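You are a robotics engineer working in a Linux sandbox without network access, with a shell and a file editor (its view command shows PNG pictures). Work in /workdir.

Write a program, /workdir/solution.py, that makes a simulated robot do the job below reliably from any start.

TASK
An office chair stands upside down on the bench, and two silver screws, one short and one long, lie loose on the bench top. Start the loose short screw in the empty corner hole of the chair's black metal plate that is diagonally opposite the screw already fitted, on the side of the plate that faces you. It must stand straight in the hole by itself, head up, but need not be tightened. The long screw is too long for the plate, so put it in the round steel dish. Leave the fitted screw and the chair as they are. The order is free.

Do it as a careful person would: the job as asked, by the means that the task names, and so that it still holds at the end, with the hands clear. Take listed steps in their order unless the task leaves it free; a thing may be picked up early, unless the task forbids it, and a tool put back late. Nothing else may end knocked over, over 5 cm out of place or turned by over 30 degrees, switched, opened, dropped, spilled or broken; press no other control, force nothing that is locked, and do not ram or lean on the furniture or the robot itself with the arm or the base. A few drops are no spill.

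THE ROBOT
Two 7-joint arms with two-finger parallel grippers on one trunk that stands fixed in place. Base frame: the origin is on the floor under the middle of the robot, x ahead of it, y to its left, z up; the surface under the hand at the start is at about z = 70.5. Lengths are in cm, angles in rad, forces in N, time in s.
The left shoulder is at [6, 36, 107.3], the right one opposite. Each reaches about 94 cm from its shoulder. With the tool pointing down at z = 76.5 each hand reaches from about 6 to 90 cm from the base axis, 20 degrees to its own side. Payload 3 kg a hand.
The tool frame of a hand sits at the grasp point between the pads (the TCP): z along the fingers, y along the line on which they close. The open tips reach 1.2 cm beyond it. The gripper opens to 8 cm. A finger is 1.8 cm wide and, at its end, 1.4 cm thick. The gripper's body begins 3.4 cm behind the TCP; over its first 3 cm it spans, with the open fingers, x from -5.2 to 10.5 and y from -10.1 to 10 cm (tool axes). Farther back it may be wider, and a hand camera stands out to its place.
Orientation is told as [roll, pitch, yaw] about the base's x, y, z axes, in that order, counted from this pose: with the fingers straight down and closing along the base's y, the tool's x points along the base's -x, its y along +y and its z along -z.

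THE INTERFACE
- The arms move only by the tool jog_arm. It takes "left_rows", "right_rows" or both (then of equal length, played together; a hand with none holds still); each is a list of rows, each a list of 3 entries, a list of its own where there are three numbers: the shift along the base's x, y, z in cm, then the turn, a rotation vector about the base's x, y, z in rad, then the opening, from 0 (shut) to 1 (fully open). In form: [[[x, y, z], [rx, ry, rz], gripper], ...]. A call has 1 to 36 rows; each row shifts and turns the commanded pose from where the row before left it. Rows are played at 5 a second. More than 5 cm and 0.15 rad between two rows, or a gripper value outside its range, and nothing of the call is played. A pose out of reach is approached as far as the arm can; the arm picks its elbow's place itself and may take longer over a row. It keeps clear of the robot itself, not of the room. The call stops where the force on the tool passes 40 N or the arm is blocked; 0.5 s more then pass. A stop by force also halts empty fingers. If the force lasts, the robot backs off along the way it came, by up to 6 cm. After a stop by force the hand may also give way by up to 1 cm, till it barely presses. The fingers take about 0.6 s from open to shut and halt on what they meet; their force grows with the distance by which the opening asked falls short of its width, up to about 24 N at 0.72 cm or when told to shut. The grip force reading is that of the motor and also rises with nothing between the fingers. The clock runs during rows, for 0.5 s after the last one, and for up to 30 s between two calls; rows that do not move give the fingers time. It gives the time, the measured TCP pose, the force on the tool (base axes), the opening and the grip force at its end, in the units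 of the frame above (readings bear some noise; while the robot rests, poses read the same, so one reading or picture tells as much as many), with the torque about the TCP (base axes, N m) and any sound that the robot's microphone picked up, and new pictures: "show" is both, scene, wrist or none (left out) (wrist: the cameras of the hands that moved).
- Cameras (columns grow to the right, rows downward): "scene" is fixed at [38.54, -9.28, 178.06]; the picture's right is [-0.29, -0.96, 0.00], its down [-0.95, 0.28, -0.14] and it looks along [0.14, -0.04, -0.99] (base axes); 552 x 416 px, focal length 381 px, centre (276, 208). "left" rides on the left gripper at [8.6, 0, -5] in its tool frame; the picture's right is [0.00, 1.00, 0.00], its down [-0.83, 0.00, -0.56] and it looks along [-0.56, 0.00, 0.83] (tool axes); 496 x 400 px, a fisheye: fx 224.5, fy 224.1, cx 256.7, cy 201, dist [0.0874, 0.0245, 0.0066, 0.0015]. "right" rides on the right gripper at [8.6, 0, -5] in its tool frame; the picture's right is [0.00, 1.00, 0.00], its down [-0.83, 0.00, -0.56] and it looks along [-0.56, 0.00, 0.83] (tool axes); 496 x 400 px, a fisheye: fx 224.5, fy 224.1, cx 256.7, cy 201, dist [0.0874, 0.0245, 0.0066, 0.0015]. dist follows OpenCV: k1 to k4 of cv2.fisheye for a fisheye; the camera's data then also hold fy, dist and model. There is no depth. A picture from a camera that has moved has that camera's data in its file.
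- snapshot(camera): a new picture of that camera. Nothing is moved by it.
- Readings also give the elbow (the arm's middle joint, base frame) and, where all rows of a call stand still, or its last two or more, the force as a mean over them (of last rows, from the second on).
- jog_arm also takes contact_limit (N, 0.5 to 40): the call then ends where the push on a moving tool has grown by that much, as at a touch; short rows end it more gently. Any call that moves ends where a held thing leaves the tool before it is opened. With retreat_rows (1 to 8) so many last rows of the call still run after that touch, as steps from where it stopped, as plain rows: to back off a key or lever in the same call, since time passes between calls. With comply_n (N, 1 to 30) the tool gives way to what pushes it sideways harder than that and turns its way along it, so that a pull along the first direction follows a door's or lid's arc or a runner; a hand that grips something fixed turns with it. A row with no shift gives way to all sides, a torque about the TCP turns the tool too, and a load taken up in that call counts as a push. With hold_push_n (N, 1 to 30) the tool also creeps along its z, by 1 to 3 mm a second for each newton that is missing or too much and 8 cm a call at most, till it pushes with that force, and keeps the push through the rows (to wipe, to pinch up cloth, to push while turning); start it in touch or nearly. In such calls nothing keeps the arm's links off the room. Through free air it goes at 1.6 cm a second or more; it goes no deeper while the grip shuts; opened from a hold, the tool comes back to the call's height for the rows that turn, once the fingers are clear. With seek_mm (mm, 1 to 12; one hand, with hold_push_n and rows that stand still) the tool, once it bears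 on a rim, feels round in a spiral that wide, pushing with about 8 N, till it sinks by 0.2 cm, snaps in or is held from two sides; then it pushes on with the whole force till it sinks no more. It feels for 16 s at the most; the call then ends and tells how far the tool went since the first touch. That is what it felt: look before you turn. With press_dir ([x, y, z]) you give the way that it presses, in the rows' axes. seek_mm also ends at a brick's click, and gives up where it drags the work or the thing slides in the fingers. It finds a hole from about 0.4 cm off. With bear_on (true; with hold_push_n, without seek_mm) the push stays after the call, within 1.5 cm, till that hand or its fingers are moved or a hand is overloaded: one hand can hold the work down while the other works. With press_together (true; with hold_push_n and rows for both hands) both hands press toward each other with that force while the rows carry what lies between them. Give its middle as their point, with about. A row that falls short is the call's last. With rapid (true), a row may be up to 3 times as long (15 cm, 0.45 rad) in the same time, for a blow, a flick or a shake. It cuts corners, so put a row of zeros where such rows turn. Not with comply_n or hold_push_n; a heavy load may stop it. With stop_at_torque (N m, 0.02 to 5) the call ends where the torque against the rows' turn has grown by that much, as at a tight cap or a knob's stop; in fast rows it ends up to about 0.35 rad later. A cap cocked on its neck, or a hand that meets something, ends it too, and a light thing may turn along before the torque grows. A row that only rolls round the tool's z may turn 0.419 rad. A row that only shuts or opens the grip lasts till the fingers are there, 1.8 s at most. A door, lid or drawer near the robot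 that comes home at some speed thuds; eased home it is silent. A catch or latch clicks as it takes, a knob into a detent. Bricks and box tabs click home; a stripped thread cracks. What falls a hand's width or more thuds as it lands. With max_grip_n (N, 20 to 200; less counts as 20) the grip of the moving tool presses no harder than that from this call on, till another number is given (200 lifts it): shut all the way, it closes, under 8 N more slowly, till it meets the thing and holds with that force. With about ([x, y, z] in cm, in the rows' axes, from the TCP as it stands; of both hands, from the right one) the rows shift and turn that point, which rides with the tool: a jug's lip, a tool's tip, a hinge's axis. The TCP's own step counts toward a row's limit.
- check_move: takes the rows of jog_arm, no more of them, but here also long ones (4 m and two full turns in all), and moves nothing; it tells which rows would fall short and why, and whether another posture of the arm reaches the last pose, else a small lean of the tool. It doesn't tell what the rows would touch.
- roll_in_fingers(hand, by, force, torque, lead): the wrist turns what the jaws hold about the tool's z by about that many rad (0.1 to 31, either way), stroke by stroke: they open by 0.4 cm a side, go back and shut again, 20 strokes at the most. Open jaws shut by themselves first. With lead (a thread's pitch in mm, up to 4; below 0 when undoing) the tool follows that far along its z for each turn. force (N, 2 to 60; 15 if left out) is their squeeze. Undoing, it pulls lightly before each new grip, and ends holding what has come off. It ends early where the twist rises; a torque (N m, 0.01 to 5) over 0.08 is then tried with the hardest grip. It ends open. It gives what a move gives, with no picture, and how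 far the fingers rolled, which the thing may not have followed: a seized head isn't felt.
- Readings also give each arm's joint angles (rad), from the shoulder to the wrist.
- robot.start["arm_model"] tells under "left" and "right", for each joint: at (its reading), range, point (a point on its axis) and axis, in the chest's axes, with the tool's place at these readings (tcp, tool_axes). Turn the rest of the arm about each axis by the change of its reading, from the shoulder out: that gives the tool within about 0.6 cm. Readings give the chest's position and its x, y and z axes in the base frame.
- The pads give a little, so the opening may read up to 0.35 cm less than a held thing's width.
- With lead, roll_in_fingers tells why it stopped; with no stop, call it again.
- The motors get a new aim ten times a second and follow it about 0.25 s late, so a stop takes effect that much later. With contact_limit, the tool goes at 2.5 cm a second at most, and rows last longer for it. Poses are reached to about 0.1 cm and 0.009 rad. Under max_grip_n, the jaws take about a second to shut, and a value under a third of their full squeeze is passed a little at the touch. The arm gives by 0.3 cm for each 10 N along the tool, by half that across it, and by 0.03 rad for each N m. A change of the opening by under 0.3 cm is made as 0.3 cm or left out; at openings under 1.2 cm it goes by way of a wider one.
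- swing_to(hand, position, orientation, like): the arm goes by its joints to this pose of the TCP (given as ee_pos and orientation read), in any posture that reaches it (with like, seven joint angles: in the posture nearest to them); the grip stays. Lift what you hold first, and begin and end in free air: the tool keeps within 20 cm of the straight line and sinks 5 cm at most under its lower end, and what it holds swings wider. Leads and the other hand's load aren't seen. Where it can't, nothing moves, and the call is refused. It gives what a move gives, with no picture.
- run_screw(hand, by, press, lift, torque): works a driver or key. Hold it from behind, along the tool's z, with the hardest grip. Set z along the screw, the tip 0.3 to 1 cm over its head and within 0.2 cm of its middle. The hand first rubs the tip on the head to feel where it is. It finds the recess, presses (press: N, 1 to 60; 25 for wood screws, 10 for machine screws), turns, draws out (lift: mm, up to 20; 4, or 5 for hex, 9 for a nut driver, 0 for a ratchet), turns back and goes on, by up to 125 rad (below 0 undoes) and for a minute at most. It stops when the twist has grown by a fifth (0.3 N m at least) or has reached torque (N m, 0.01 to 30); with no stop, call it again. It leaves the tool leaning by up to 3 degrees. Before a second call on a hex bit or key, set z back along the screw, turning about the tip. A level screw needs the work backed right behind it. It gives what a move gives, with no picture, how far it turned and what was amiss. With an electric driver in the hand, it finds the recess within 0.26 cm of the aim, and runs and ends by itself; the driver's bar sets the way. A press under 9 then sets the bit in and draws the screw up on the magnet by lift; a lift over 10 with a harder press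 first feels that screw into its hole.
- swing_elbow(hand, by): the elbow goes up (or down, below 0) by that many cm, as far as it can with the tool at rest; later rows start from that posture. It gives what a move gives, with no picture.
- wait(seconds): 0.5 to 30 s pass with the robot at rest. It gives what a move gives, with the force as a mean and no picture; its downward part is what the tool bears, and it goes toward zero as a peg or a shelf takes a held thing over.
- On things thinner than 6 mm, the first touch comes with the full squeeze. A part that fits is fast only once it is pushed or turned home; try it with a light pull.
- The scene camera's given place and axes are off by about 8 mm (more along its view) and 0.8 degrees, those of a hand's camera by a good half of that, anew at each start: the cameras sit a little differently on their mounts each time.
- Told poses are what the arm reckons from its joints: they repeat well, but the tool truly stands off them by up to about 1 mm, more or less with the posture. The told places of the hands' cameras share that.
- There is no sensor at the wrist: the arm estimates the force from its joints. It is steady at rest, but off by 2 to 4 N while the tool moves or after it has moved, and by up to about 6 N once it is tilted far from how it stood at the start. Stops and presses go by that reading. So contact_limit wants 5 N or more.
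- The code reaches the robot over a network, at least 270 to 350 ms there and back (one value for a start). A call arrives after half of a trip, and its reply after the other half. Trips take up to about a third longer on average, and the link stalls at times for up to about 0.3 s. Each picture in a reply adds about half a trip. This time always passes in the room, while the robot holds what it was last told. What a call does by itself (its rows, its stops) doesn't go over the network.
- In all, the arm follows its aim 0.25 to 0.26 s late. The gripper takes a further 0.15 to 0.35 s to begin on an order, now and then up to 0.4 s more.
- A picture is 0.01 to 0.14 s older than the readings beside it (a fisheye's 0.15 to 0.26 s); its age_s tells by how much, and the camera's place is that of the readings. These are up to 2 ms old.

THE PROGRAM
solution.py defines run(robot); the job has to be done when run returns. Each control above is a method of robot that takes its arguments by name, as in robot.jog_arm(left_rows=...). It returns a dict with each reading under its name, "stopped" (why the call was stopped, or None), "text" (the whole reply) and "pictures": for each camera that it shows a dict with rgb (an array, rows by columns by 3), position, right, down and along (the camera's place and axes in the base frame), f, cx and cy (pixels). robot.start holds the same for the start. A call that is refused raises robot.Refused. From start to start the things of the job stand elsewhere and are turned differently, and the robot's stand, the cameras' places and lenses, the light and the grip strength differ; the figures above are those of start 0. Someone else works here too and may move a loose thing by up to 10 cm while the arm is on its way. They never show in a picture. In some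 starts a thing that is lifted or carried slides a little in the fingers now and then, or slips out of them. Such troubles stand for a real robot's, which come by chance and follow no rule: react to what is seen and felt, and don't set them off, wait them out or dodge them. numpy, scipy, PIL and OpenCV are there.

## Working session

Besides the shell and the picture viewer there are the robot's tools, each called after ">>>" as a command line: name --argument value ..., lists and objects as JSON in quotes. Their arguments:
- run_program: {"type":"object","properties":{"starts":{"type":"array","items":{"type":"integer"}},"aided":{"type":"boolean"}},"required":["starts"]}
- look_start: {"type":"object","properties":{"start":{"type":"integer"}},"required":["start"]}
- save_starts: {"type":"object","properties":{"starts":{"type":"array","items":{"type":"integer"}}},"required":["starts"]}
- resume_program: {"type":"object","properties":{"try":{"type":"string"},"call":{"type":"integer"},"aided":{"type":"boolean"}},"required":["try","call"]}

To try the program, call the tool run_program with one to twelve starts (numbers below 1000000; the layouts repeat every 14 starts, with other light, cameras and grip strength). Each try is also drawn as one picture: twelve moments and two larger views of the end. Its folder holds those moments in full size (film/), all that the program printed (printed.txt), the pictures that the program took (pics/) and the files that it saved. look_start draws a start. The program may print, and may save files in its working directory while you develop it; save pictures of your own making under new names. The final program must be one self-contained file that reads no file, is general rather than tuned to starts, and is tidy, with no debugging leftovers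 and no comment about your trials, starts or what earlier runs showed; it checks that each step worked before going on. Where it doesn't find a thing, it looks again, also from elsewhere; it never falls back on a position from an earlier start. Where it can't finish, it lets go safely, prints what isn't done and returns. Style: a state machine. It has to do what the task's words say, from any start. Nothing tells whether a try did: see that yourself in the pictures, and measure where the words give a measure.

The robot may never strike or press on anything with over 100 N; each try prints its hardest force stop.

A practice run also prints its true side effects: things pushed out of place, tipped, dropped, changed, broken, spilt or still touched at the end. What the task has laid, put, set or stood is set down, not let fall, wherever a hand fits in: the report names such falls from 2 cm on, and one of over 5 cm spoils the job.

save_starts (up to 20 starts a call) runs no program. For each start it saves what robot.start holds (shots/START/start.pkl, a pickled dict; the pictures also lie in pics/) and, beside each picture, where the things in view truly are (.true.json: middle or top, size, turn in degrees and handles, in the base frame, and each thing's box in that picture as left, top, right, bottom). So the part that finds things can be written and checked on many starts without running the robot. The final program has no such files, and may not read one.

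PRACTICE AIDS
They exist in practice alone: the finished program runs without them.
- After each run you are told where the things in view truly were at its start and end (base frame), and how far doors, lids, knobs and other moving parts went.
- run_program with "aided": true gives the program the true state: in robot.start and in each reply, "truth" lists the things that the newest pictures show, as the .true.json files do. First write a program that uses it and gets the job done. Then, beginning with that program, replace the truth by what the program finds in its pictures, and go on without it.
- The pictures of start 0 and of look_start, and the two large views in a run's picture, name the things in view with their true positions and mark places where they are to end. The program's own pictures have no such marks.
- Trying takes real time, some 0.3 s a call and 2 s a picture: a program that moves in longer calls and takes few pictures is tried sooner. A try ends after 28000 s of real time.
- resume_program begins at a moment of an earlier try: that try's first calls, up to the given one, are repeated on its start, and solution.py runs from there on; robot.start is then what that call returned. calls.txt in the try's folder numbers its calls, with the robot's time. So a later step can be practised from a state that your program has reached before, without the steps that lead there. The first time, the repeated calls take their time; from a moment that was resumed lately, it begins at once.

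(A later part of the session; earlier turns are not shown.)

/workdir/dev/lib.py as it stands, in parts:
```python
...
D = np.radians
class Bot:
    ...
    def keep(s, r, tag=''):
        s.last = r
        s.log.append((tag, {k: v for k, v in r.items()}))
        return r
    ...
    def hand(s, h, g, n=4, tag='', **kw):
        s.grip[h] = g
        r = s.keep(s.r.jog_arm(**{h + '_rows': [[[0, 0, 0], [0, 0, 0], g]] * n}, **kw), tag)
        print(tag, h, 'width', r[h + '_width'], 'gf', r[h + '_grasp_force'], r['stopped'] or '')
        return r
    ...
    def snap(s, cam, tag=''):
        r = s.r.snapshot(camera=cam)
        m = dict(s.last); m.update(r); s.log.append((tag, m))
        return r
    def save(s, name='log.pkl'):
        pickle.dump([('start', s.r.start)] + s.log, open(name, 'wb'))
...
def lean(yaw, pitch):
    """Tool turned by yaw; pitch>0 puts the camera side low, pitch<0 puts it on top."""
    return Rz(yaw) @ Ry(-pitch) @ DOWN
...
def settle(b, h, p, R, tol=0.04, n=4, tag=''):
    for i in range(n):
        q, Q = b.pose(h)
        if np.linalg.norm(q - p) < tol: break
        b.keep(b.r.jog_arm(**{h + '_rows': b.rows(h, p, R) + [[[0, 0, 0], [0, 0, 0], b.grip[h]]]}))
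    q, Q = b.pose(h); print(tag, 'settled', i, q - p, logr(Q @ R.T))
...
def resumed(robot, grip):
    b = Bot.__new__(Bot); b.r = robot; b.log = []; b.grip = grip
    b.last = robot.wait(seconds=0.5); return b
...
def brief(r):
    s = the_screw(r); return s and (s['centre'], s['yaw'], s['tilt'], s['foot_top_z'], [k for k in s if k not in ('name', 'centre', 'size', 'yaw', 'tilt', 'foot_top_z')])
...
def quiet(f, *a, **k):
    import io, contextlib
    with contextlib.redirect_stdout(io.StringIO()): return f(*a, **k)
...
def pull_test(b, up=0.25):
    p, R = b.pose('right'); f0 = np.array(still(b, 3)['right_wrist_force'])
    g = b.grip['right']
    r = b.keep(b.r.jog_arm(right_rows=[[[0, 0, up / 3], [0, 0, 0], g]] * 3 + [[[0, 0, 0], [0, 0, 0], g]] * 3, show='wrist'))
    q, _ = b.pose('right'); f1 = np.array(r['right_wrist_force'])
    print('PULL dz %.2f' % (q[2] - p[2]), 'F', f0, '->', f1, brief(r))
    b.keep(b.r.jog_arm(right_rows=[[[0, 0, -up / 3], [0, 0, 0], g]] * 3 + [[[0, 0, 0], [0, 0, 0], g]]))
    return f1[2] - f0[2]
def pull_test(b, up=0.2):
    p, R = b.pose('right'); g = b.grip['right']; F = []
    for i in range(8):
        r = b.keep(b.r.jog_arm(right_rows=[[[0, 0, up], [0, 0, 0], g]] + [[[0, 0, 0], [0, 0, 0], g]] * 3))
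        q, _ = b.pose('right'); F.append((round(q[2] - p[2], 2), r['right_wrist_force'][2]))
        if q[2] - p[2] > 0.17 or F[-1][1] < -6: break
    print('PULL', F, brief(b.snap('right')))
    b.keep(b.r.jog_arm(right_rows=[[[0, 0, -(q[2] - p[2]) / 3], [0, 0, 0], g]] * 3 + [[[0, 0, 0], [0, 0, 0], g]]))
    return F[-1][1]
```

```bash
cd /workdir; cat > dev/exp15.py <<'EOF'
def run(robot):
    b = resumed(robot, {'left': 1, 'right': 0.35})
    H = np.array([80.5, -8.83, 78.0]); g = np.array([0, 0, 0.6])
    try:
        R = lean(D(24 + 45), 0); p = H + [0, 0, 2.85]
        quiet(b.go, 'right', p, R, contact_limit=10); settle(b, 'right', p, R)
        print('shut', brief(b.hand('right', 0, 5, show='wrist')), b.last['right_wrist_force'])
        quiet(turn_about, b, g, D(140), step=0.14)
        for a in (70, 80, 90, 110, 135, 180):
            quiet(turn_about, b, g, D(-0.1), hold_push_n=4)
            r = quiet(turn_about, b, g, D(-a), step=0.14, hold_push_n=4)
            print('stroke', a, r['right_wrist_force'], r['right_ee_pos'], r.get('sound'))
            if pull_test(b) < -4: break
            quiet(turn_about, b, g, D(a), step=0.14)
    finally:
        b.save()
EOF
sed -i 's/F.append((round(q\[2\] - p\[2\], 2)/F.append((round(float(q[2] - p[2]), 2)/' dev/lib.py
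cat dev/lib.py dev/exp15.py > solution.py
```

```text
(no output)
```

>>> resume_program --try "runs/015_start2" --call 44 --aided true

```text
start 2: the program ran to its end; ended at 166 s after 45 calls; force stops 0; side effects: tension knob is still touched; picture: runs/019_start2/film.png
truly, at the start (base frame, cm): short screw middle [48.9, -6.4, 71.0], turned -90.0 degrees; near right plate hole top [80.4, -8.9, 78.0], turned -90.0 degrees; long screw middle [48.5, 7.6, 71.0], turned -90.0 degrees; screw dish middle [35.4, -20.5, 71.8], turned 140.0 degrees; castor middle [58.0, -1.4, 116.7], turned -90.0 degrees; stubby screwdriver middle [52.7, -45.9, 72.1], turned 87.0 degrees; gas lift middle [87.9, 2.5, 106.1], slid to -0.0 (shut -10.0, open 0.0); five-star base middle [87.9, 2.5, 112.1], turned to -0.0 degrees (shut 0.0, open 360.0)
truly, at the end (base frame, cm): short screw middle [79.2, -5.0, 79.2], turned 71.0 degrees; near right plate hole top [79.1, -5.2, 78.0], turned -91.0 degrees; long screw middle [48.5, 7.6, 71.0], turned -90.0 degrees; screw dish middle [43.5, -23.6, 71.8], turned 141.0 degrees; tension knob middle [88.2, -1.3, 85.2], turned to 360.4 degrees (shut 0.0, open 1440.0); tilt housing middle [86.9, 5.4, 84.0], turned to -0.0 degrees (shut 0.0, open 12.0); tilt mechanism middle [86.6, 6.7, 80.3], turned -79.0 degrees; chair seat middle [88.2, 7.7, 74.5], turned -91.0 degrees; height lever middle [95.8, 10.4, 84.5], turned to -0.0 degrees (shut 0.0, open 12.0); gas lift middle [86.8, 6.0, 106.1], slid to -0.01 (shut -10.0, open 0.0); red screwdriver middle [82.9, 22.5, 80.1], turned -74.0 degrees; castor socket middle [79.1, -23.0, 113.5], turned to 0.0 degrees (shut 0.0, open 360.0); five-star base middle [86.8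, 6.0, 112.0], turned to 0.2 degrees (shut 0.0, open 360.0)
truly, parts that move: gas lift slides from -100 (shut) to 0 (open) mm: -0 at the start, -0.1 to -0 on the way, -0.1 at the end; five-star base turns from 0 (shut) to 360 (open) degrees: -0 at the start, -0 to 0.2 on the way, 0.2 at the end; tension knob turns from 0 (shut) to 1440 (open) degrees: 360 at the start, 360 to 360.4 on the way, 360.4 at the end; tilt housing turns from 0 (shut) to 12 (open) degrees: -0 at the start, -0 to -0 on the way, -0 at the end; height lever turns from 0 (shut) to 12 (open) degrees: -0 at the start, -0 to -0 on the way, -0 at the end; castor socket turns from 0 (shut) to 360 (open) degrees: 0 at the start, 0 to 0 on the way, 0 at the end
 settled 3 [0.05 0.   0.  ] [-0.001  0.003 -0.002]
 right width 1.14 gf 27.3 
shut ([80.5, -8.8, 79.3], -179.0, 1, [78.0, 80.6], []) [0.1, -0.6, -0.2]
stroke 70 [-0.2, -0.3, 2.9] [80.94, -9.99, 79.78] None
PULL [(0.0, 0.3), (0.19, -0.1)] ([79.1, -5.0, 79.2], 71.0, 15, [77.8, 80.7], [])
stroke 80 [-0.6, -2.9, 4.9] [80.88, -10.05, 79.75] None
PULL [(0.01, 0.4), (0.21, -1.9)] ([79.1, -5.0, 79.2], 71.0, 15, [77.8, 80.7], [])
stroke 90 [0.5, -0.6, 4.8] [80.84, -9.88, 79.78] None
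PULL [(0.0, 0.3), (0.18, -0.4)] ([79.1, -5.0, 79.2], 71.0, 15, [77.8, 80.7], [])
stroke 110 [0.3, -1.4, 3.4] [80.8, -9.9, 79.77] None
PULL [(0.0, -0.8), (0.26, -0.7)] ([79.1, -5.0, 79.2], 71.0, 15, [77.8, 80.7], [])
stroke 135 [-12.6, -3.6, 6.2] [80.57, -9.8, 79.78] None
PULL [(0.0, 4.6), (0.0, 1.3), (0.02, -2.1), (0.1, -4.3), (0.27, -5.0)] ([79.2, -5.0, 79.2], 71.0, 15, [77.8, 80.7], [])
```

```bash
cd /workdir; cat > dev/exp15.py <<'EOF'
def run(robot):
    b = resumed(robot, {'left': 1, 'right': 0.35})
    H = np.array([80.5, -8.83, 78.0]); g = np.array([0, 0, 0.6])
    try:
        R = lean(D(-50), 0); p = H + [0, 0, 2.85]
        quiet(b.go, 'right', p, R, contact_limit=10); settle(b, 'right', p, R)
        print('shut', brief(b.hand('right', 0, 5, show='wrist')), b.last['right_wrist_force'])
        quiet(turn_about, b, g, D(140), step=0.14, contact_limit=10)
        for a in (70, 80, 90, 110, 135):
            quiet(turn_about, b, g, D(-0.1), hold_push_n=4)
            r = quiet(turn_about, b, g, D(-a), step=0.14, hold_push_n=4)
            print('stroke', a, r['right_wrist_force'], r['right_ee_pos'], r.get('sound'))
            if pull_test(b) < -4: break
            quiet(turn_about, b, g, D(a), step=0.14)
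    finally:
        b.save()
EOF
cat dev/lib.py dev/exp15.py > solution.py
```

```text
(no output)
```

>>> resume_program --try "runs/015_start2" --call 44 --aided true

```text
start 2: the program ran to its end; ended at 163 s after 43 calls; force stops 4, the hardest at 41 N; side effects: none; picture: runs/020_start2/film.png
truly, at the start (base frame, cm): short screw middle [48.9, -6.4, 71.0], turned -90.0 degrees; near right plate hole top [80.4, -8.9, 78.0], turned -90.0 degrees; long screw middle [48.5, 7.6, 71.0], turned -90.0 degrees; screw dish middle [35.4, -20.5, 71.8], turned 140.0 degrees; castor middle [58.0, -1.4, 116.7], turned -90.0 degrees; stubby screwdriver middle [52.7, -45.9, 72.1], turned 87.0 degrees; gas lift middle [87.9, 2.5, 106.1], slid to -0.0 (shut -10.0, open 0.0); five-star base middle [87.9, 2.5, 112.1], turned to -0.0 degrees (shut 0.0, open 360.0)
truly, at the end (base frame, cm): short screw middle [84.9, -14.4, 79.2], turned -173.0 degrees; near right plate hole top [84.8, -14.1, 78.0], turned -84.0 degrees; long screw middle [48.5, 7.6, 71.0], turned -90.0 degrees; screw dish middle [43.5, -23.6, 71.8], turned 141.0 degrees; tilt mechanism middle [90.9, -1.4, 80.3], turned -72.0 degrees; tilt housing middle [91.3, -2.7, 84.0], turned to -0.0 degrees (shut 0.0, open 12.0); tension knob middle [93.4, -9.1, 85.2], turned to 331.5 degrees (shut 0.0, open 1440.0); chair seat middle [92.3, -0.2, 74.5], turned -84.0 degrees; red screwdriver middle [85.3, 14.0, 80.1], turned 115.0 degrees; gas lift middle [91.1, -2.0, 106.1], slid to -0.01 (shut -10.0, open 0.0); five-star base middle [91.1, -2.0, 112.0], turned to -0.7 degrees (shut 0.0, open 360.0); castor middle [61.6, -8.5, 116.7], turned -85.0 degrees
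truly, parts that move: gas lift slides from -100 (shut) to 0 (open) mm: -0 at the start, -0.1 to -0 on the way, -0.1 at the end; five-star base turns from 0 (shut) to 360 (open) degrees: -0 at the start, -0.7 to -0 on the way, -0.7 at the end; tension knob turns from 0 (shut) to 1440 (open) degrees: 360 at the start, 292.2 to 369.3 on the way, 331.5 at the end; tilt housing turns from 0 (shut) to 12 (open) degrees: -0 at the start, -0 to -0 on the way, -0 at the end; height lever turns from 0 (shut) to 12 (open) degrees: -0 at the start, -0 to -0 on the way, -0 at the end
 settled 3 [-0.16  0.53  0.08] [-0.002 -0.008  0.034]
 right width 0.0 gf 18.5 
shut None [-11.6, 15.9, 2.5]
stroke 70 [-13.4, 6.9, 2.4] [80.24, -8.55, 80.06] None
PULL [(0.11, 1.0), (0.21, -0.2)] ([84.8, -14.4, 79.2], -173.0, 17, [77.8, 80.7], [])
stroke 80 [-10.7, 2.8, 5.0] [80.22, -8.81, 79.71] None
PULL [(0.06, 2.3), (0.1, 0.6), (0.26, -0.9)] ([84.9, -14.4, 79.2], -173.0, 17, [77.8, 80.7], [])
stroke 90 [-3.5, -1.9, 4.4] [80.44, -9.66, 79.77] None
PULL [(0.1, 0.9), (0.33, -0.3)] ([84.9, -14.4, 79.2], -173.0, 17, [77.8, 80.7], [])
stroke 110 [-0.6, -1.6, 1.7] [80.38, -9.84, 79.76] None
PULL [(0.17, 0.0)] ([84.9, -14.4, 79.2], -173.0, 17, [77.8, 80.7], [])
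stroke 135 [-3.2, -1.0, 4.1] [80.31, -9.78, 79.76] None
PULL [(0.1, -0.1), (0.23, 0.2)] ([84.9, -14.4, 79.2], -173.0, 17, [77.8, 80.7], [])
```

```bash
cd /workdir; cat > dev/exp15.py <<'EOF'
def run(robot):
    b = resumed(robot, {'left': 1, 'right': 0.35})
    H = np.array([80.5, -8.83, 78.0]); g = np.array([0, 0, 0.6])
    try:
        R = lean(D(-21), 0); p = H + [0, 0, 2.85]
        quiet(b.go, 'right', p, R, contact_limit=10); settle(b, 'right', p, R)
        print('shut', brief(b.hand('right', 0, 5, show='wrist')), b.last['right_wrist_force'])
        quiet(turn_about, b, g, D(90), step=0.14, contact_limit=10)
        for a in (65, 75, 82, 90):
            quiet(turn_about, b, g, D(-0.1), hold_push_n=4)
            r = quiet(turn_about, b, g, D(-a), step=0.14, hold_push_n=4)
            print('stroke', a, r['right_wrist_force'], r['right_ee_pos'], r.get('sound'))
            if pull_test(b) < -4: break
            quiet(turn_about, b, g, D(a), step=0.14)
    finally:
        b.save()
EOF
cat dev/lib.py dev/exp15.py > solution.py
```

```text
(no output)
```

>>> resume_program --try "runs/015_start2" --call 44 --aided true

```text
start 2: the program ran to its end; ended at 154 s after 38 calls; force stops 0; side effects: screw short is still touched; picture: runs/021_start2/film.png
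truly, at the start (base frame, cm): short screw middle [48.9, -6.4, 71.0], turned -90.0 degrees; near right plate hole top [80.4, -8.9, 78.0], turned -90.0 degrees; long screw middle [48.5, 7.6, 71.0], turned -90.0 degrees; screw dish middle [35.4, -20.5, 71.8], turned 140.0 degrees; castor middle [58.0, -1.4, 116.7], turned -90.0 degrees; stubby screwdriver middle [52.7, -45.9, 72.1], turned 87.0 degrees; gas lift middle [87.9, 2.5, 106.1], slid to -0.0 (shut -10.0, open 0.0); five-star base middle [87.9, 2.5, 112.1], turned to -0.0 degrees (shut 0.0, open 360.0)
truly, at the end (base frame, cm): short screw middle [80.5, -8.8, 79.3], turned -88.0 degrees; near right plate hole top [80.5, -8.9, 78.0], turned -90.0 degrees; long screw middle [48.5, 7.6, 71.0], turned -90.0 degrees; screw dish middle [43.5, -23.6, 71.8], turned 141.0 degrees; tension knob middle [89.5, -4.8, 85.2], turned to 360.0 degrees (shut 0.0, open 1440.0); tilt housing middle [88.1, 1.8, 84.0], turned to -0.0 degrees (shut 0.0, open 12.0); tilt mechanism middle [87.8, 3.1, 80.3], turned -78.0 degrees; chair seat middle [89.4, 4.2, 74.5], turned -90.0 degrees; height lever middle [96.9, 6.9, 84.5], turned to -0.0 degrees (shut 0.0, open 12.0); gas lift middle [87.9, 2.5, 106.1], slid to -0.01 (shut -10.0, open 0.0); red screwdriver middle [83.8, 19.0, 80.0], turned -175.0 degrees; five-star base middle [87.9, 2.5, 112.0], turned to -0.0 degrees (shut 0.0, open 360.0); castor middle [58.0, -1.4, 116.7], turned -90.0 degrees
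truly, parts that move: gas lift slides from -100 (shut) to 0 (open) mm: -0 at the start, -0.1 to -0 on the way, -0.1 at the end; five-star base turns from 0 (shut) to 360 (open) degrees: -0 at the start, -0 to -0 on the way, -0 at the end; tension knob turns from 0 (shut) to 1440 (open) degrees: 360 at the start, 360 to 360 on the way, 360 at the end; tilt housing turns from 0 (shut) to 12 (open) degrees: -0 at the start, -0 to -0 on the way, -0 at the end; height lever turns from 0 (shut) to 12 (open) degrees: -0 at the start, -0 to -0 on the way, -0 at the end
 settled 3 [0.03 0.04 0.04] [0.006 0.005 0.001]
 right width 1.17 gf 26.9 
shut ([80.5, -8.8, 79.3], -179.0, 0, [78.0, 80.6], []) [-0.8, -1.9, 0.3]
stroke 65 [-2.0, -0.9, 4.7] [80.5, -8.8, 80.73] None
PULL [(0.0, 1.2), (0.22, -0.3)] ([80.5, -8.8, 79.5], -155.0, 2, [78.1, 80.8], [])
stroke 75 [1.0, 0.8, 4.3] [80.54, -8.78, 80.69] None
PULL [(0.0, 0.9), (0.22, -1.9)] ([80.5, -8.9, 79.5], -164.0, 3, [78.1, 80.8], [])
stroke 82 [-2.5, 1.7, 5.6] [80.51, -8.7, 80.62] None
PULL [(0.0, 1.8), (0.13, 0.6), (0.36, 0.5)] ([80.5, -8.9, 79.6], -171.0, 5, [78.3, 81.0], [])
stroke 90 [-4.7, 1.9, 4.0] [80.49, -8.66, 80.59] None
PULL [(0.01, -0.8), (0.06, -0.8), (0.33, 0.0)] ([80.5, -8.9, 79.6], -176.0, 6, [78.2, 81.0], [])
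```

```bash
cd /workdir; cat > dev/exp15.py <<'EOF'
def run(robot):
    b = resumed(robot, {'left': 1, 'right': 0.35})
    H = np.array([80.5, -8.83, 78.0]); g = np.array([0, 0, 0.6]); p = H + [0, 0, 2.85]
    def to(yaw, dz=0):
        R = lean(D(yaw), 0); quiet(b.go, 'right', p + [0, 0, dz], R, contact_limit=10); quiet(settle, b, 'right', p + [0, 0, dz], R)
    try:
        for k in range(2):
            to(-21); print('shut', brief(quiet(b.hand, 'right', 0, 5, show='wrist')))
            to(-21, 0.35); to(69, 0.35); to(69, 0); print('open', brief(quiet(b.hand, 'right', 0.25, 5, show='wrist')))
        for k in range(5):
            to(69); print('shut', brief(quiet(b.hand, 'right', 0, 5, show='wrist')))
            quiet(turn_about, b, g, D(-0.1), hold_push_n=4)
            r = quiet(turn_about, b, g, D(-90), step=0.14, hold_push_n=4, show='wrist')
            print('stroke', r['right_wrist_force'], r['right_ee_pos'], brief(r))
            if pull_test(b) < -4: break
            print('open', brief(quiet(b.hand, 'right', 0.25, 5, show='wrist')))
    finally:
        b.save()
EOF
cat dev/lib.py dev/exp15.py > solution.py
```

```text
(no output)
```

>>> resume_program --try "runs/015_start2" --call 44 --aided true

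```text
start 2: the program ran to its end; ended at 179 s after 58 calls; force stops 0; side effects: screw short is still touched; picture: runs/022_start2/film.png
truly, at the start (base frame, cm): short screw middle [48.9, -6.4, 71.0], turned -90.0 degrees; near right plate hole top [80.4, -8.9, 78.0], turned -90.0 degrees; long screw middle [48.5, 7.6, 71.0], turned -90.0 degrees; screw dish middle [35.4, -20.5, 71.8], turned 140.0 degrees; castor middle [58.0, -1.4, 116.7], turned -90.0 degrees; stubby screwdriver middle [52.7, -45.9, 72.1], turned 87.0 degrees; gas lift middle [87.9, 2.5, 106.1], slid to -0.0 (shut -10.0, open 0.0); five-star base middle [87.9, 2.5, 112.1], turned to -0.0 degrees (shut 0.0, open 360.0)
truly, at the end (base frame, cm): short screw middle [80.4, -8.9, 79.3], turned 175.0 degrees; near right plate hole top [80.4, -8.9, 78.0], turned -90.0 degrees; long screw middle [48.5, 7.6, 71.0], turned -90.0 degrees; screw dish middle [43.5, -23.6, 71.8], turned 141.0 degrees; tension knob middle [89.5, -4.8, 85.2], turned to 360.0 degrees (shut 0.0, open 1440.0); tilt housing middle [88.1, 1.8, 84.0], turned to -0.0 degrees (shut 0.0, open 12.0); tilt mechanism middle [87.8, 3.1, 80.3], turned -78.0 degrees; chair seat middle [89.4, 4.2, 74.5], turned -90.0 degrees; height lever middle [96.9, 7.0, 84.5], turned to -0.0 degrees (shut 0.0, open 12.0); gas lift middle [87.9, 2.5, 106.1], slid to -0.01 (shut -10.0, open 0.0); red screwdriver middle [83.8, 19.0, 80.0], turned -175.0 degrees; five-star base middle [87.9, 2.5, 112.0], turned to -0.0 degrees (shut 0.0, open 360.0); castor middle [58.0, -1.4, 116.7], turned -90.0 degrees
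truly, parts that move: gas lift slides from -100 (shut) to 0 (open) mm: -0 at the start, -0.1 to -0 on the way, -0.1 at the end; five-star base turns from 0 (shut) to 360 (open) degrees: -0 at the start, -0 to -0 on the way, -0 at the end; tension knob turns from 0 (shut) to 1440 (open) degrees: 360 at the start, 360 to 360 on the way, 360 at the end; tilt housing turns from 0 (shut) to 12 (open) degrees: -0 at the start, -0 to -0 on the way, -0 at the end; height lever turns from 0 (shut) to 12 (open) degrees: -0 at the start, -0 to -0 on the way, -0 at the end
shut ([80.5, -8.8, 79.3], -179.0, 0, [78.0, 80.6], [])
open ([80.5, -8.8, 79.3], -93.0, 5, [77.9, 80.6], [])
shut ([80.5, -8.8, 79.3], -96.0, 3, [78.0, 80.6], [])
open ([80.3, -8.9, 79.3], -16.0, 11, [77.8, 80.7], [])
shut ([80.4, -9.0, 79.3], -12.0, 7, [77.9, 80.6], [])
stroke [-0.1, -1.3, 2.8] [80.54, -8.91, 80.78] ([80.3, -8.8, 79.3], -99.0, 7, [77.9, 80.7], [])
PULL [(-0.02, -0.5), (0.11, -1.2), (0.3, -2.2)] ([80.3, -8.8, 79.6], -97.0, 9, [78.2, 81.0], [])
open ([80.3, -8.8, 79.3], -105.0, 10, [77.9, 80.7], [])
shut ([80.5, -8.9, 79.3], -95.0, 1, [78.0, 80.6], [])
stroke [-1.3, -2.9, 4.7] [80.51, -8.93, 80.78] ([80.5, -8.9, 79.3], 176.0, 1, [78.0, 80.6], [])
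PULL [(-0.01, 0.9), (0.0, -2.2), (0.0, -5.4), (0.01, -8.7)] ([80.4, -8.9, 79.3], 175.0, 1, [78.0, 80.6], [])
```

```bash
cd /workdir; cat > dev/exp15.py <<'EOF'
def run(robot):
    b = resumed(robot, {'left': 1, 'right': 0.35})
    H = np.array([80.48, -8.87, 78.0]); g = np.array([0, 0, 0.6]); p = H + [0, 0, 2.85]
    def to(yaw, dz=0):
        R = lean(D(yaw), 0); quiet(b.go, 'right', p + [0, 0, dz], R, contact_limit=10); quiet(settle, b, 'right', p + [0, 0, dz], R)
    def shut(): print('shut', brief(quiet(b.hand, 'right', 0, 5, show='wrist')))
    def opn(): print('open', brief(quiet(b.hand, 'right', 0.2, 5, show='wrist')))
    def stroke(a, n):
        kw = {'hold_push_n': n} if n else {}
        if n: quiet(turn_about, b, g, D(-0.1), **kw)
        r = quiet(turn_about, b, g, D(-a), step=0.14, show='wrist', **kw)
        print('stroke', a, n, r['right_wrist_force'], r['right_ee_pos'], brief(r))
    try:
        to(69); shut()
        for k in range(4):
            stroke(50, 4); opn(); to(69); shut()
            if k: 
                if pull_test(b) < -4: return
                to(69)
    finally:
        b.save()
EOF
cat dev/lib.py dev/exp15.py > solution.py
```

```text
(no output)
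```

>>> resume_program --try "runs/015_start2" --call 44 --aided true

```text
start 2: the program ran to its end; ended at 173 s after 54 calls; force stops 0; side effects: screw short is still touched; picture: runs/023_start2/film.png
truly, at the start (base frame, cm): short screw middle [48.9, -6.4, 71.0], turned -90.0 degrees; near right plate hole top [80.4, -8.9, 78.0], turned -90.0 degrees; long screw middle [48.5, 7.6, 71.0], turned -90.0 degrees; screw dish middle [35.4, -20.5, 71.8], turned 140.0 degrees; castor middle [58.0, -1.4, 116.7], turned -90.0 degrees; stubby screwdriver middle [52.7, -45.9, 72.1], turned 87.0 degrees; gas lift middle [87.9, 2.5, 106.1], slid to -0.0 (shut -10.0, open 0.0); five-star base middle [87.9, 2.5, 112.1], turned to -0.0 degrees (shut 0.0, open 360.0)
truly, at the end (base frame, cm): short screw middle [80.3, -9.1, 79.3], turned 34.0 degrees; near right plate hole top [80.4, -8.9, 78.0], turned -90.0 degrees; long screw middle [48.5, 7.6, 71.0], turned -90.0 degrees; screw dish middle [43.5, -23.6, 71.8], turned 141.0 degrees; tension knob middle [89.5, -4.8, 85.2], turned to 360.0 degrees (shut 0.0, open 1440.0); tilt housing middle [88.1, 1.8, 84.0], turned to -0.0 degrees (shut 0.0, open 12.0); tilt mechanism middle [87.8, 3.1, 80.3], turned -78.0 degrees; chair seat middle [89.4, 4.2, 74.5], turned -90.0 degrees; height lever middle [96.9, 6.9, 84.5], turned to -0.0 degrees (shut 0.0, open 12.0); gas lift middle [87.9, 2.5, 106.1], slid to -0.01 (shut -10.0, open 0.0); red screwdriver middle [83.8, 19.0, 80.0], turned -175.0 degrees; five-star base middle [87.9, 2.5, 112.0], turned to -0.0 degrees (shut 0.0, open 360.0); castor middle [58.0, -1.4, 116.7], turned -90.0 degrees
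truly, parts that move: gas lift slides from -100 (shut) to 0 (open) mm: -0 at the start, -0.1 to -0 on the way, -0.1 at the end; five-star base turns from 0 (shut) to 360 (open) degrees: -0 at the start, -0 to -0 on the way, -0 at the end; tension knob turns from 0 (shut) to 1440 (open) degrees: 360 at the start, 360 to 360 on the way, 360 at the end; tilt housing turns from 0 (shut) to 12 (open) degrees: -0 at the start, -0 to -0 on the way, -0 at the end; height lever turns from 0 (shut) to 12 (open) degrees: -0 at the start, -0 to -0 on the way, -0 at the end
shut ([80.5, -8.8, 79.3], -179.0, 0, [78.0, 80.6], [])
stroke 50 4 [-1.5, -0.1, 3.4] [80.55, -8.91, 80.74] ([80.5, -8.9, 79.3], 132.0, 2, [77.9, 80.6], [])
open ([80.6, -8.9, 79.3], 131.0, 3, [78.0, 80.6], [])
shut ([80.4, -9.1, 79.2], 147.0, 14, [77.8, 80.7], [])
stroke 50 4 [3.8, 1.5, 3.9] [80.59, -8.88, 80.88] ([80.3, -9.0, 79.3], 98.0, 12, [77.8, 80.7], [])
open ([80.2, -9.0, 79.3], 103.0, 13, [77.8, 80.7], [])
shut ([80.4, -9.2, 79.2], 109.0, 15, [77.8, 80.7], [])
PULL [(0.18, -1.5)] ([80.4, -9.2, 79.4], 109.0, 15, [77.9, 80.9], [])
stroke 50 4 [2.0, 0.6, 2.8] [80.62, -8.9, 80.82] ([80.3, -9.0, 79.3], 62.0, 12, [77.8, 80.7], [])
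open ([80.2, -9.0, 79.3], 67.0, 14, [77.8, 80.7], [])
shut ([80.4, -9.2, 79.2], 72.0, 15, [77.8, 80.7], [])
PULL [(0.17, -0.4)] ([80.3, -9.1, 79.4], 72.0, 15, [77.9, 80.8], [])
stroke 50 4 [7.4, -3.3, 4.0] [80.78, -9.09, 80.74] ([80.3, -9.1, 79.3], 40.0, 13, [77.8, 80.7], [])
open ([80.3, -9.2, 79.2], 34.0, 16, [77.8, 80.7], [])
shut ([80.4, -9.1, 79.2], 34.0, 12, [77.8, 80.7], [])
PULL [(0.2, -1.7)] ([80.4, -9.1, 79.4], 34.0, 12, [78.0, 80.9], [])
```

```bash
cd /workdir; cat > dev/exp15.py <<'EOF'
def run(robot):
    b = resumed(robot, {'left': 1, 'right': 0.35})
    H = np.array([80.5, -8.84, 78.0]); g = np.array([0, 0, 0.6]); p = H + [0, 0, 2.85]
    def to(yaw, dz=0):
        R = lean(D(yaw), 0); quiet(b.go, 'right', p + [0, 0, dz], R, contact_limit=10); quiet(settle, b, 'right', p + [0, 0, dz], R)
    def shut(): print('shut', brief(quiet(b.hand, 'right', 0, 5, show='wrist')))
    def opn(): print('open', brief(quiet(b.hand, 'right', 0.2, 5, show='wrist')))
    def shift(dz): 
        r = b.keep(b.r.jog_arm(right_rows=[[[0, 0, dz], [0, 0, 0], 0]] + [[[0, 0, 0], [0, 0, 0], 0]] * 3, show='wrist')); print('shift', dz, r['right_wrist_force'], r['right_ee_pos'], brief(r))
    def stroke(a, n=0):
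        kw = {'hold_push_n': n} if n else {}
        if n: quiet(turn_about, b, g, D(-0.1), **kw)
        r = quiet(turn_about, b, g, D(-a), step=0.14, show='wrist', **kw)
        print('stroke', a, n, r['right_wrist_force'], r['right_ee_pos'], brief(r))
    try:
        to(70); shut()
        for dz, a in ((0.1, 95), (0, 95), (-0.2, 70), (-0.2, 78), (-0.2, 84), (-0.2, 90), (-0.2, 95)):
            shift(dz); stroke(a)
            if pull_test(b) < -4: return
            stroke(-a); to(70)
    finally:
        b.save()
EOF
cat dev/lib.py dev/exp15.py > solution.py
```

```text
(no output)
```

>>> resume_program --try "runs/015_start2" --call 44 --aided true

```text
start 2: the program ran to its end; ended at 210 s after 72 calls; force stops 0; side effects: screw short is still touched; picture: runs/024_start2/film.png
truly, at the start (base frame, cm): short screw middle [48.9, -6.4, 71.0], turned -90.0 degrees; near right plate hole top [80.4, -8.9, 78.0], turned -90.0 degrees; long screw middle [48.5, 7.6, 71.0], turned -90.0 degrees; screw dish middle [35.4, -20.5, 71.8], turned 140.0 degrees; castor middle [58.0, -1.4, 116.7], turned -90.0 degrees; stubby screwdriver middle [52.7, -45.9, 72.1], turned 87.0 degrees; gas lift middle [87.9, 2.5, 106.1], slid to -0.0 (shut -10.0, open 0.0); five-star base middle [87.9, 2.5, 112.1], turned to -0.0 degrees (shut 0.0, open 360.0)
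truly, at the end (base frame, cm): short screw middle [80.5, -8.8, 79.5], turned -179.0 degrees; near right plate hole top [80.5, -8.9, 78.0], turned -90.0 degrees; long screw middle [48.5, 7.6, 71.0], turned -90.0 degrees; screw dish middle [43.5, -23.6, 71.8], turned 141.0 degrees; tension knob middle [89.5, -4.8, 85.2], turned to 360.0 degrees (shut 0.0, open 1440.0); tilt housing middle [88.1, 1.8, 84.0], turned to -0.0 degrees (shut 0.0, open 12.0); tilt mechanism middle [87.8, 3.1, 80.3], turned -78.0 degrees; chair seat middle [89.4, 4.2, 74.5], turned -90.0 degrees; height lever middle [96.9, 7.0, 84.5], turned to -0.0 degrees (shut 0.0, open 12.0); gas lift middle [87.9, 2.5, 106.1], slid to -0.02 (shut -10.0, open 0.0); red screwdriver middle [83.8, 19.0, 80.0], turned -175.0 degrees; five-star base middle [87.9, 2.5, 112.0], turned to -0.0 degrees (shut 0.0, open 360.0); castor middle [58.0, -1.4, 116.7], turned -90.0 degrees
truly, parts that move: gas lift slides from -100 (shut) to 0 (open) mm: -0 at the start, -0.2 to -0 on the way, -0.2 at the end; five-star base turns from 0 (shut) to 360 (open) degrees: -0 at the start, -0 to -0 on the way, -0 at the end; tension knob turns from 0 (shut) to 1440 (open) degrees: 360 at the start, 360 to 360 on the way, 360 at the end; tilt housing turns from 0 (shut) to 12 (open) degrees: -0 at the start, -0 to -0 on the way, -0 at the end; height lever turns from 0 (shut) to 12 (open) degrees: -0 at the start, -0 to -0 on the way, -0 at the end
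.87, 80.94] ([80.4, -8.9, 79.4], 87.0, 1, [78.1, 80.7], [])
PULL [(0.13, -2.0), (0.38, -0.2)] ([80.5, -8.8, 79.8], 87.0, 1, [78.5, 81.1], [])
stroke -95 0 [-1.5, -1.0, 0.5] [80.51, -8.81, 80.96] ([80.5, -8.9, 79.4], -179.0, 2, [78.1, 80.7], [])
shift 0 [-1.5, -0.2, 0.8] [80.51, -8.83, 80.84] ([80.5, -8.9, 79.3], -179.0, 2, [78.0, 80.6], [])
stroke 95 0 [1.3, 0.2, 0.4] [80.51, -8.88, 80.81] ([80.4, -8.9, 79.3], 86.0, 1, [78.0, 80.6], [])
PULL [(0.23, 0.4)] ([80.4, -8.9, 79.5], 86.0, 1, [78.2, 80.8], [])
stroke -95 0 [1.4, 0.7, -1.3] [80.49, -8.91, 80.83] ([80.5, -9.0, 79.4], -179.0, 2, [78.0, 80.7], [])
shift -0.2 [-0.9, 0.5, 0.2] [80.5, -8.83, 80.66] ([80.4, -8.9, 79.3], -180.0, 4, [77.9, 80.6], [])
stroke 70 0 [-0.9, -1.2, 0.5] [80.5, -8.88, 80.61] ([80.4, -8.9, 79.3], 110.0, 2, [77.9, 80.6], [])
PULL [(0.07, -1.8), (0.38, -1.5)] ([80.5, -8.8, 79.6], 110.0, 1, [78.3, 80.9], [])
stroke -70 0 [-0.4, 1.5, -0.8] [80.49, -8.78, 80.69] ([80.5, -8.8, 79.3], -180.0, 5, [78.0, 80.7], [])
shift -0.2 [-3.7, 1.1, 0.6] [80.52, -8.81, 80.85] ([80.5, -8.9, 79.5], 180.0, 6, [78.1, 80.8], [])
stroke 78 0 [-0.5, 0.4, 0.1] [80.57, -8.84, 80.8] ([80.5, -8.8, 79.4], 102.0, 6, [78.0, 80.8], [])
PULL [(0.15, -1.7), (0.33, -1.9)] ([80.5, -8.8, 79.7], 102.0, 6, [78.4, 81.1], [])
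stroke -78 0 [-3.3, 1.0, -0.1] [80.53, -8.82, 80.82] ([80.5, -8.9, 79.4], 180.0, 6, [78.1, 80.8], [])
shift -0.2 [-3.3, 2.7, 1.4] [80.52, -8.84, 80.69] ([80.5, -8.9, 79.3], -180.0, 5, [77.9, 80.7], [])
stroke 84 0 [0.5, 1.0, -0.2] [80.53, -8.87, 80.67] ([80.6, -8.9, 79.3], 99.0, 6, [77.9, 80.6], [])
PULL [(0.2, -0.5)] ([80.6, -8.9, 79.5], 99.0, 6, [78.1, 80.8], [])
stroke -84 0 [-2.8, 3.4, 0.3] [80.51, -8.86, 80.69] ([80.5, -8.8, 79.3], -177.0, 7, [77.9, 80.7], [])
shift -0.2 [0.6, -0.2, 0.4] [80.55, -8.8, 80.7] ([80.5, -8.8, 79.3], -178.0, 7, [77.9, 80.7], [])
stroke 90 0 [-1.2, -2.7, -0.3] [80.5, -8.87, 80.65] ([80.5, -8.9, 79.3], 92.0, 6, [77.9, 80.6], [])
PULL [(0.19, -0.9)] ([80.5, -8.9, 79.4], 92.0, 5, [78.1, 80.8], [])
stroke -90 0 [-0.3, 1.0, -0.9] [80.48, -8.77, 80.67] ([80.5, -8.8, 79.3], -178.0, 7, [77.9, 80.7], [])
shift -0.2 [-0.1, 0.8, -0.9] [80.49, -8.82, 80.65] ([80.5, -8.8, 79.3], -179.0, 7, [77.9, 80.7], [])
stroke 95 0 [0.6, -1.3, -1.2] [80.49, -8.85, 80.64] ([80.5, -8.9, 79.3], 86.0, 6, [77.9, 80.6], [])
PULL [(0.16, -1.1), (0.4, -0.8)] ([80.5, -8.9, 79.7], 86.0, 6, [78.3, 81.0], [])
stroke -95 0 [-1.6, 0.8, -0.2] [80.49, -8.84, 80.66] ([80.5, -8.8, 79.3], -179.0, 7, [78.0, 80.7], [])
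```

```bash
cd /workdir; cat > dev/exp15.py <<'EOF'
def run(robot):
    b = resumed(robot, {'left': 1, 'right': 0.35})
    H = np.array([80.5, -8.84, 78.0]); g = np.array([0, 0, 0.6]); p = H + [0, 0, 2.85]
    def to(yaw, dz=0):
        R = lean(D(yaw), 0); quiet(b.go, 'right', p + [0, 0, dz], R, contact_limit=10); quiet(settle, b, 'right', p + [0, 0, dz], R)
    def shut(): print('shut', brief(quiet(b.hand, 'right', 0, 5, show='wrist')))
    def opn(): print('open', brief(quiet(b.hand, 'right', 0.2, 5, show='wrist')))
    def stroke(a, n=0):
        kw = {'hold_push_n': n} if n else {}
        if n: quiet(turn_about, b, g, D(-0.1), **kw)
        r = quiet(turn_about, b, g, D(-a), step=0.14, show='wrist', **kw)
        print('stroke', a, n, r['right_wrist_force'], r['right_ee_pos'], brief(r))
    try:
        to(70); shut()
        for a in (76, 82, 86):
            stroke(a, 6)
            if pull_test(b) < -4: return
            stroke(-a); to(70)
    finally:
        b.save()
EOF
cat dev/lib.py dev/exp15.py > solution.py
```

```text
(no output)
```

>>> resume_program --try "runs/015_start2" --call 44 --aided true

```text
start 2: the program ran to its end; ended at 147 s after 37 calls; force stops 0; side effects: screw short is still touched; picture: runs/025_start2/film.png
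truly, at the start (base frame, cm): short screw middle [48.9, -6.4, 71.0], turned -90.0 degrees; near right plate hole top [80.4, -8.9, 78.0], turned -90.0 degrees; long screw middle [48.5, 7.6, 71.0], turned -90.0 degrees; screw dish middle [35.4, -20.5, 71.8], turned 140.0 degrees; castor middle [58.0, -1.4, 116.7], turned -90.0 degrees; stubby screwdriver middle [52.7, -45.9, 72.1], turned 87.0 degrees; gas lift middle [87.9, 2.5, 106.1], slid to -0.0 (shut -10.0, open 0.0); five-star base middle [87.9, 2.5, 112.1], turned to -0.0 degrees (shut 0.0, open 360.0)
truly, at the end (base frame, cm): short screw middle [80.5, -8.9, 79.5], turned -180.0 degrees; near right plate hole top [80.4, -8.9, 78.0], turned -90.0 degrees; long screw middle [48.5, 7.6, 71.0], turned -90.0 degrees; screw dish middle [43.5, -23.6, 71.8], turned 141.0 degrees; tension knob middle [89.5, -4.8, 85.2], turned to 360.0 degrees (shut 0.0, open 1440.0); tilt housing middle [88.1, 1.8, 84.0], turned to -0.0 degrees (shut 0.0, open 12.0); tilt mechanism middle [87.8, 3.1, 80.3], turned -78.0 degrees; chair seat middle [89.4, 4.2, 74.5], turned -90.0 degrees; height lever middle [96.9, 7.0, 84.5], turned to -0.0 degrees (shut 0.0, open 12.0); gas lift middle [87.9, 2.5, 106.1], slid to -0.01 (shut -10.0, open 0.0); red screwdriver middle [83.8, 19.0, 80.0], turned -175.0 degrees; five-star base middle [87.9, 2.5, 112.0], turned to -0.0 degrees (shut 0.0, open 360.0); castor middle [58.0, -1.4, 116.7], turned -90.0 degrees
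truly, parts that move: gas lift slides from -100 (shut) to 0 (open) mm: -0 at the start, -0.1 to -0 on the way, -0.1 at the end; five-star base turns from 0 (shut) to 360 (open) degrees: -0 at the start, -0 to -0 on the way, -0 at the end; tension knob turns from 0 (shut) to 1440 (open) degrees: 360 at the start, 360 to 360 on the way, 360 at the end; tilt housing turns from 0 (shut) to 12 (open) degrees: -0 at the start, -0 to -0 on the way, -0 at the end; height lever turns from 0 (shut) to 12 (open) degrees: -0 at the start, -0 to -0 on the way, -0 at the end
shut ([80.5, -8.8, 79.3], -178.0, 0, [78.0, 80.6], [])
stroke 76 6 [-1.6, -0.9, 6.0] [80.61, -8.92, 80.78] ([80.5, -8.9, 79.3], 106.0, 2, [77.9, 80.6], [])
PULL [(0.01, 2.2), (0.0, -0.4), (0.2, -0.8)] ([80.5, -8.9, 79.5], 104.0, 1, [78.2, 80.8], [])
stroke -76 0 [0.2, -0.2, 0.1] [80.51, -8.85, 80.82] ([80.5, -8.9, 79.3], 180.0, 0, [78.0, 80.6], [])
stroke 82 6 [1.3, -0.4, 6.0] [80.56, -8.99, 80.74] ([80.5, -8.9, 79.3], 98.0, 2, [77.9, 80.6], [])
PULL [(0.0, 3.4), (-0.01, 0.5), (0.2, -1.4)] ([80.4, -8.9, 79.5], 98.0, 1, [78.2, 80.8], [])
stroke -82 0 [1.6, 0.3, -0.9] [80.45, -8.87, 80.74] ([80.4, -8.9, 79.3], 180.0, 0, [78.0, 80.6], [])
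stroke 86 6 [-1.2, -0.7, 6.1] [80.63, -8.87, 80.67] ([80.5, -8.8, 79.3], 94.0, 2, [77.9, 80.6], [])
PULL [(-0.06, 0.1), (0.05, -0.6), (0.25, -0.9)] ([80.5, -8.8, 79.6], 94.0, 4, [78.3, 80.9], [])
stroke -86 0 [-2.4, 1.1, 1.4] [80.48, -8.85, 80.72] ([80.5, -8.9, 79.4], 180.0, 4, [78.0, 80.7], [])
```

```bash
cd /workdir; cat > dev/exp15.py <<'EOF'
def run(robot):
    b = resumed(robot, {'left': 1, 'right': 0.35})
    H = np.array([80.5, -8.84, 78.0]); g = np.array([0, 0, 2.85])
    def to(yaw, t=0):
        R = lean(D(yaw), D(t)); p = H - R @ g + [0, 0, 0.05 * (t != 0)]; quiet(b.go, 'right', p, R, contact_limit=10); quiet(settle, b, 'right', p, R)
    def shut(): print('shut', brief(quiet(b.hand, 'right', 0, 5, show='wrist')))
    def opn(): print('open', brief(quiet(b.hand, 'right', 0.2, 5, show='wrist')))
    def stroke(a, n=0):
        kw = {'hold_push_n': n, 'press_dir': [0, 0, -1]} if n else {}
        if n: print('  pressed', brief(quiet(turn_about, b, g, D(-0.1), show='wrist', **kw)))
        r = quiet(turn_about, b, g, D(-a), step=0.14, show='wrist', **kw)
        print('stroke', a, n, r['right_wrist_force'], r['right_ee_pos'], brief(r))
    try:
        to(73); shut()
        for t in (12, 10, 8, 6, 4):
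            to(73, t); stroke(97, 4)
            if pull_test(b) < -4: return
            stroke(-97)
    finally:
        b.save()
EOF
cat dev/lib.py dev/exp15.py > solution.py
```

```text
(no output)
```

>>> resume_program --try "runs/015_start2" --call 44 --aided true

```text
start 2: the program ran to its end; ended at 192 s after 63 calls; force stops 0; side effects: screw short is still touched; picture: runs/026_start2/film.png
truly, at the start (base frame, cm): short screw middle [48.9, -6.4, 71.0], turned -90.0 degrees; near right plate hole top [80.4, -8.9, 78.0], turned -90.0 degrees; long screw middle [48.5, 7.6, 71.0], turned -90.0 degrees; screw dish middle [35.4, -20.5, 71.8], turned 140.0 degrees; castor middle [58.0, -1.4, 116.7], turned -90.0 degrees; stubby screwdriver middle [52.7, -45.9, 72.1], turned 87.0 degrees; gas lift middle [87.9, 2.5, 106.1], slid to -0.0 (shut -10.0, open 0.0); five-star base middle [87.9, 2.5, 112.1], turned to -0.0 degrees (shut 0.0, open 360.0)
truly, at the end (base frame, cm): short screw middle [80.4, -8.9, 79.3], turned 87.0 degrees; near right plate hole top [80.4, -8.9, 78.0], turned -90.0 degrees; long screw middle [48.5, 7.6, 71.0], turned -90.0 degrees; screw dish middle [43.5, -23.6, 71.8], turned 141.0 degrees; tension knob middle [89.5, -4.8, 85.2], turned to 360.0 degrees (shut 0.0, open 1440.0); tilt housing middle [88.1, 1.8, 84.0], turned to -0.0 degrees (shut 0.0, open 12.0); tilt mechanism middle [87.8, 3.1, 80.3], turned -78.0 degrees; chair seat middle [89.4, 4.2, 74.5], turned -90.0 degrees; height lever middle [96.9, 7.0, 84.5], turned to -0.0 degrees (shut 0.0, open 12.0); gas lift middle [87.9, 2.5, 106.1], slid to -0.02 (shut -10.0, open 0.0); red screwdriver middle [83.8, 19.0, 80.0], turned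 -175.0 degrees; five-star base middle [87.9, 2.5, 112.0], turned to -0.0 degrees (shut 0.0, open 360.0); castor middle [58.0, -1.4, 116.7], turned -90.0 degrees
truly, parts that move: gas lift slides from -100 (shut) to 0 (open) mm: -0 at the start, -0.2 to -0 on the way, -0.2 at the end; five-star base turns from 0 (shut) to 360 (open) degrees: -0 at the start, -0 to -0 on the way, -0 at the end; tension knob turns from 0 (shut) to 1440 (open) degrees: 360 at the start, 360 to 360 on the way, 360 at the end; tilt housing turns from 0 (shut) to 12 (open) degrees: -0 at the start, -0 to -0 on the way, -0 at the end; height lever turns from 0 (shut) to 12 (open) degrees: -0 at the start, -0 to -0 on the way, -0 at the end
shut ([80.5, -8.8, 79.3], -179.0, 1, [78.0, 80.6], [])
  pressed ([80.4, -9.1, 79.3], -179.0, 10, [77.9, 80.7], [])
stroke 97 4 [0.1, -6.8, 3.3] [80.03, -8.85, 80.74] ([80.3, -8.9, 79.3], 92.0, 10, [77.9, 80.7], [])
PULL [(0.0, 1.4), (0.03, -1.0), (0.35, -1.0)] ([80.2, -8.8, 79.6], 92.0, 15, [78.2, 81.1], [])
stroke -97 0 [-3.1, 2.9, 1.1] [80.25, -9.37, 80.82] ([80.4, -9.1, 79.4], -173.0, 12, [77.9, 80.8], [])
  pressed ([80.4, -9.1, 79.3], -173.0, 9, [77.9, 80.7], [])
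stroke 97 4 [-1.2, -1.5, 3.2] [80.16, -8.78, 80.68] ([80.3, -8.8, 79.3], 89.0, 9, [77.9, 80.7], [])
PULL [(-0.03, 0.2), (0.11, -0.6), (0.41, 0.6)] ([80.3, -8.7, 79.7], 89.0, 12, [78.2, 81.1], [])
stroke -97 0 [-0.1, 1.6, 0.3] [80.33, -9.29, 80.63] ([80.4, -9.1, 79.3], -175.0, 9, [77.8, 80.7], [])
  pressed ([80.5, -9.1, 79.4], -175.0, 8, [78.0, 80.7], [])
stroke 97 4 [-1.2, -2.1, 3.9] [80.14, -8.71, 80.65] ([80.3, -8.8, 79.3], 88.0, 10, [77.8, 80.7], [])
PULL [(-0.01, 0.0), (0.12, -0.5), (0.4, -1.1)] ([80.3, -8.8, 79.6], 88.0, 11, [78.2, 81.1], [])
stroke -97 0 [-0.6, -0.2, 0.9] [80.33, -9.28, 80.65] ([80.4, -9.1, 79.3], -175.0, 10, [77.9, 80.7], [])
  pressed ([80.4, -9.0, 79.3], -175.0, 5, [77.9, 80.6], [])
stroke 97 4 [-0.6, -3.6, 3.9] [80.23, -8.84, 80.66] ([80.3, -8.9, 79.3], 88.0, 6, [77.9, 80.6], [])
PULL [(-0.01, -0.2), (0.18, -1.1)] ([80.2, -8.8, 79.5], 87.0, 10, [78.1, 80.9], [])
stroke -97 0 [0.6, 0.8, -0.3] [80.31, -9.15, 80.64] ([80.4, -9.0, 79.3], -176.0, 8, [77.9, 80.7], [])
  pressed ([80.5, -9.0, 79.3], -176.0, 3, [78.0, 80.6], [])
stroke 97 4 [0.7, -3.3, 3.7] [80.46, -8.93, 80.63] ([80.4, -8.9, 79.3], 88.0, 1, [78.0, 80.6], [])
PULL [(0.0, 1.7), (0.01, 0.1), (0.01, -3.1), (0.02, -6.0), (0.03, -9.2)] ([80.4, -8.9, 79.3], 87.0, 1, [78.0, 80.6], [])
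```

```bash
cd /workdir; cat > dev/exp15.py <<'EOF'
def run(robot):
    b = resumed(robot, {'left': 1, 'right': 0.35})
    H = np.array([80.5, -8.84, 78.0]); g = np.array([0, 0, 0.6]); p = H + [0, 0, 2.85]
    def to(yaw, dz=0):
        R = lean(D(yaw), 0); quiet(b.go, 'right', p + [0, 0, dz], R, contact_limit=10); quiet(settle, b, 'right', p + [0, 0, dz], R)
    def shut(): print('shut', brief(quiet(b.hand, 'right', 0, 5, show='wrist')))
    def opn(): print('open', brief(quiet(b.hand, 'right', 0.4, 5, show='wrist')))
    def stroke(a, n):
        kw = {'hold_push_n': n} if n else {}
        if n: quiet(turn_about, b, g, D(-0.1), **kw)
        r = quiet(turn_about, b, g, D(-a), step=0.14, show='wrist', **kw)
        print('stroke', a, n, r['right_wrist_force'], r['right_ee_pos'], brief(r))
    try:
        to(69); shut()
        stroke(60, 4); opn(); to(69); print(brief(b.snap('right'))); shut()
        stroke(45, 4)
        if pull_test(b) < -4: return
        to(69)
        stroke(55, 4); stroke(0.1, 0); stroke(40, 4); pull_test(b)
    finally:
        b.save()
EOF
cat dev/lib.py dev/exp15.py > solution.py
```

```text
(no output)
```

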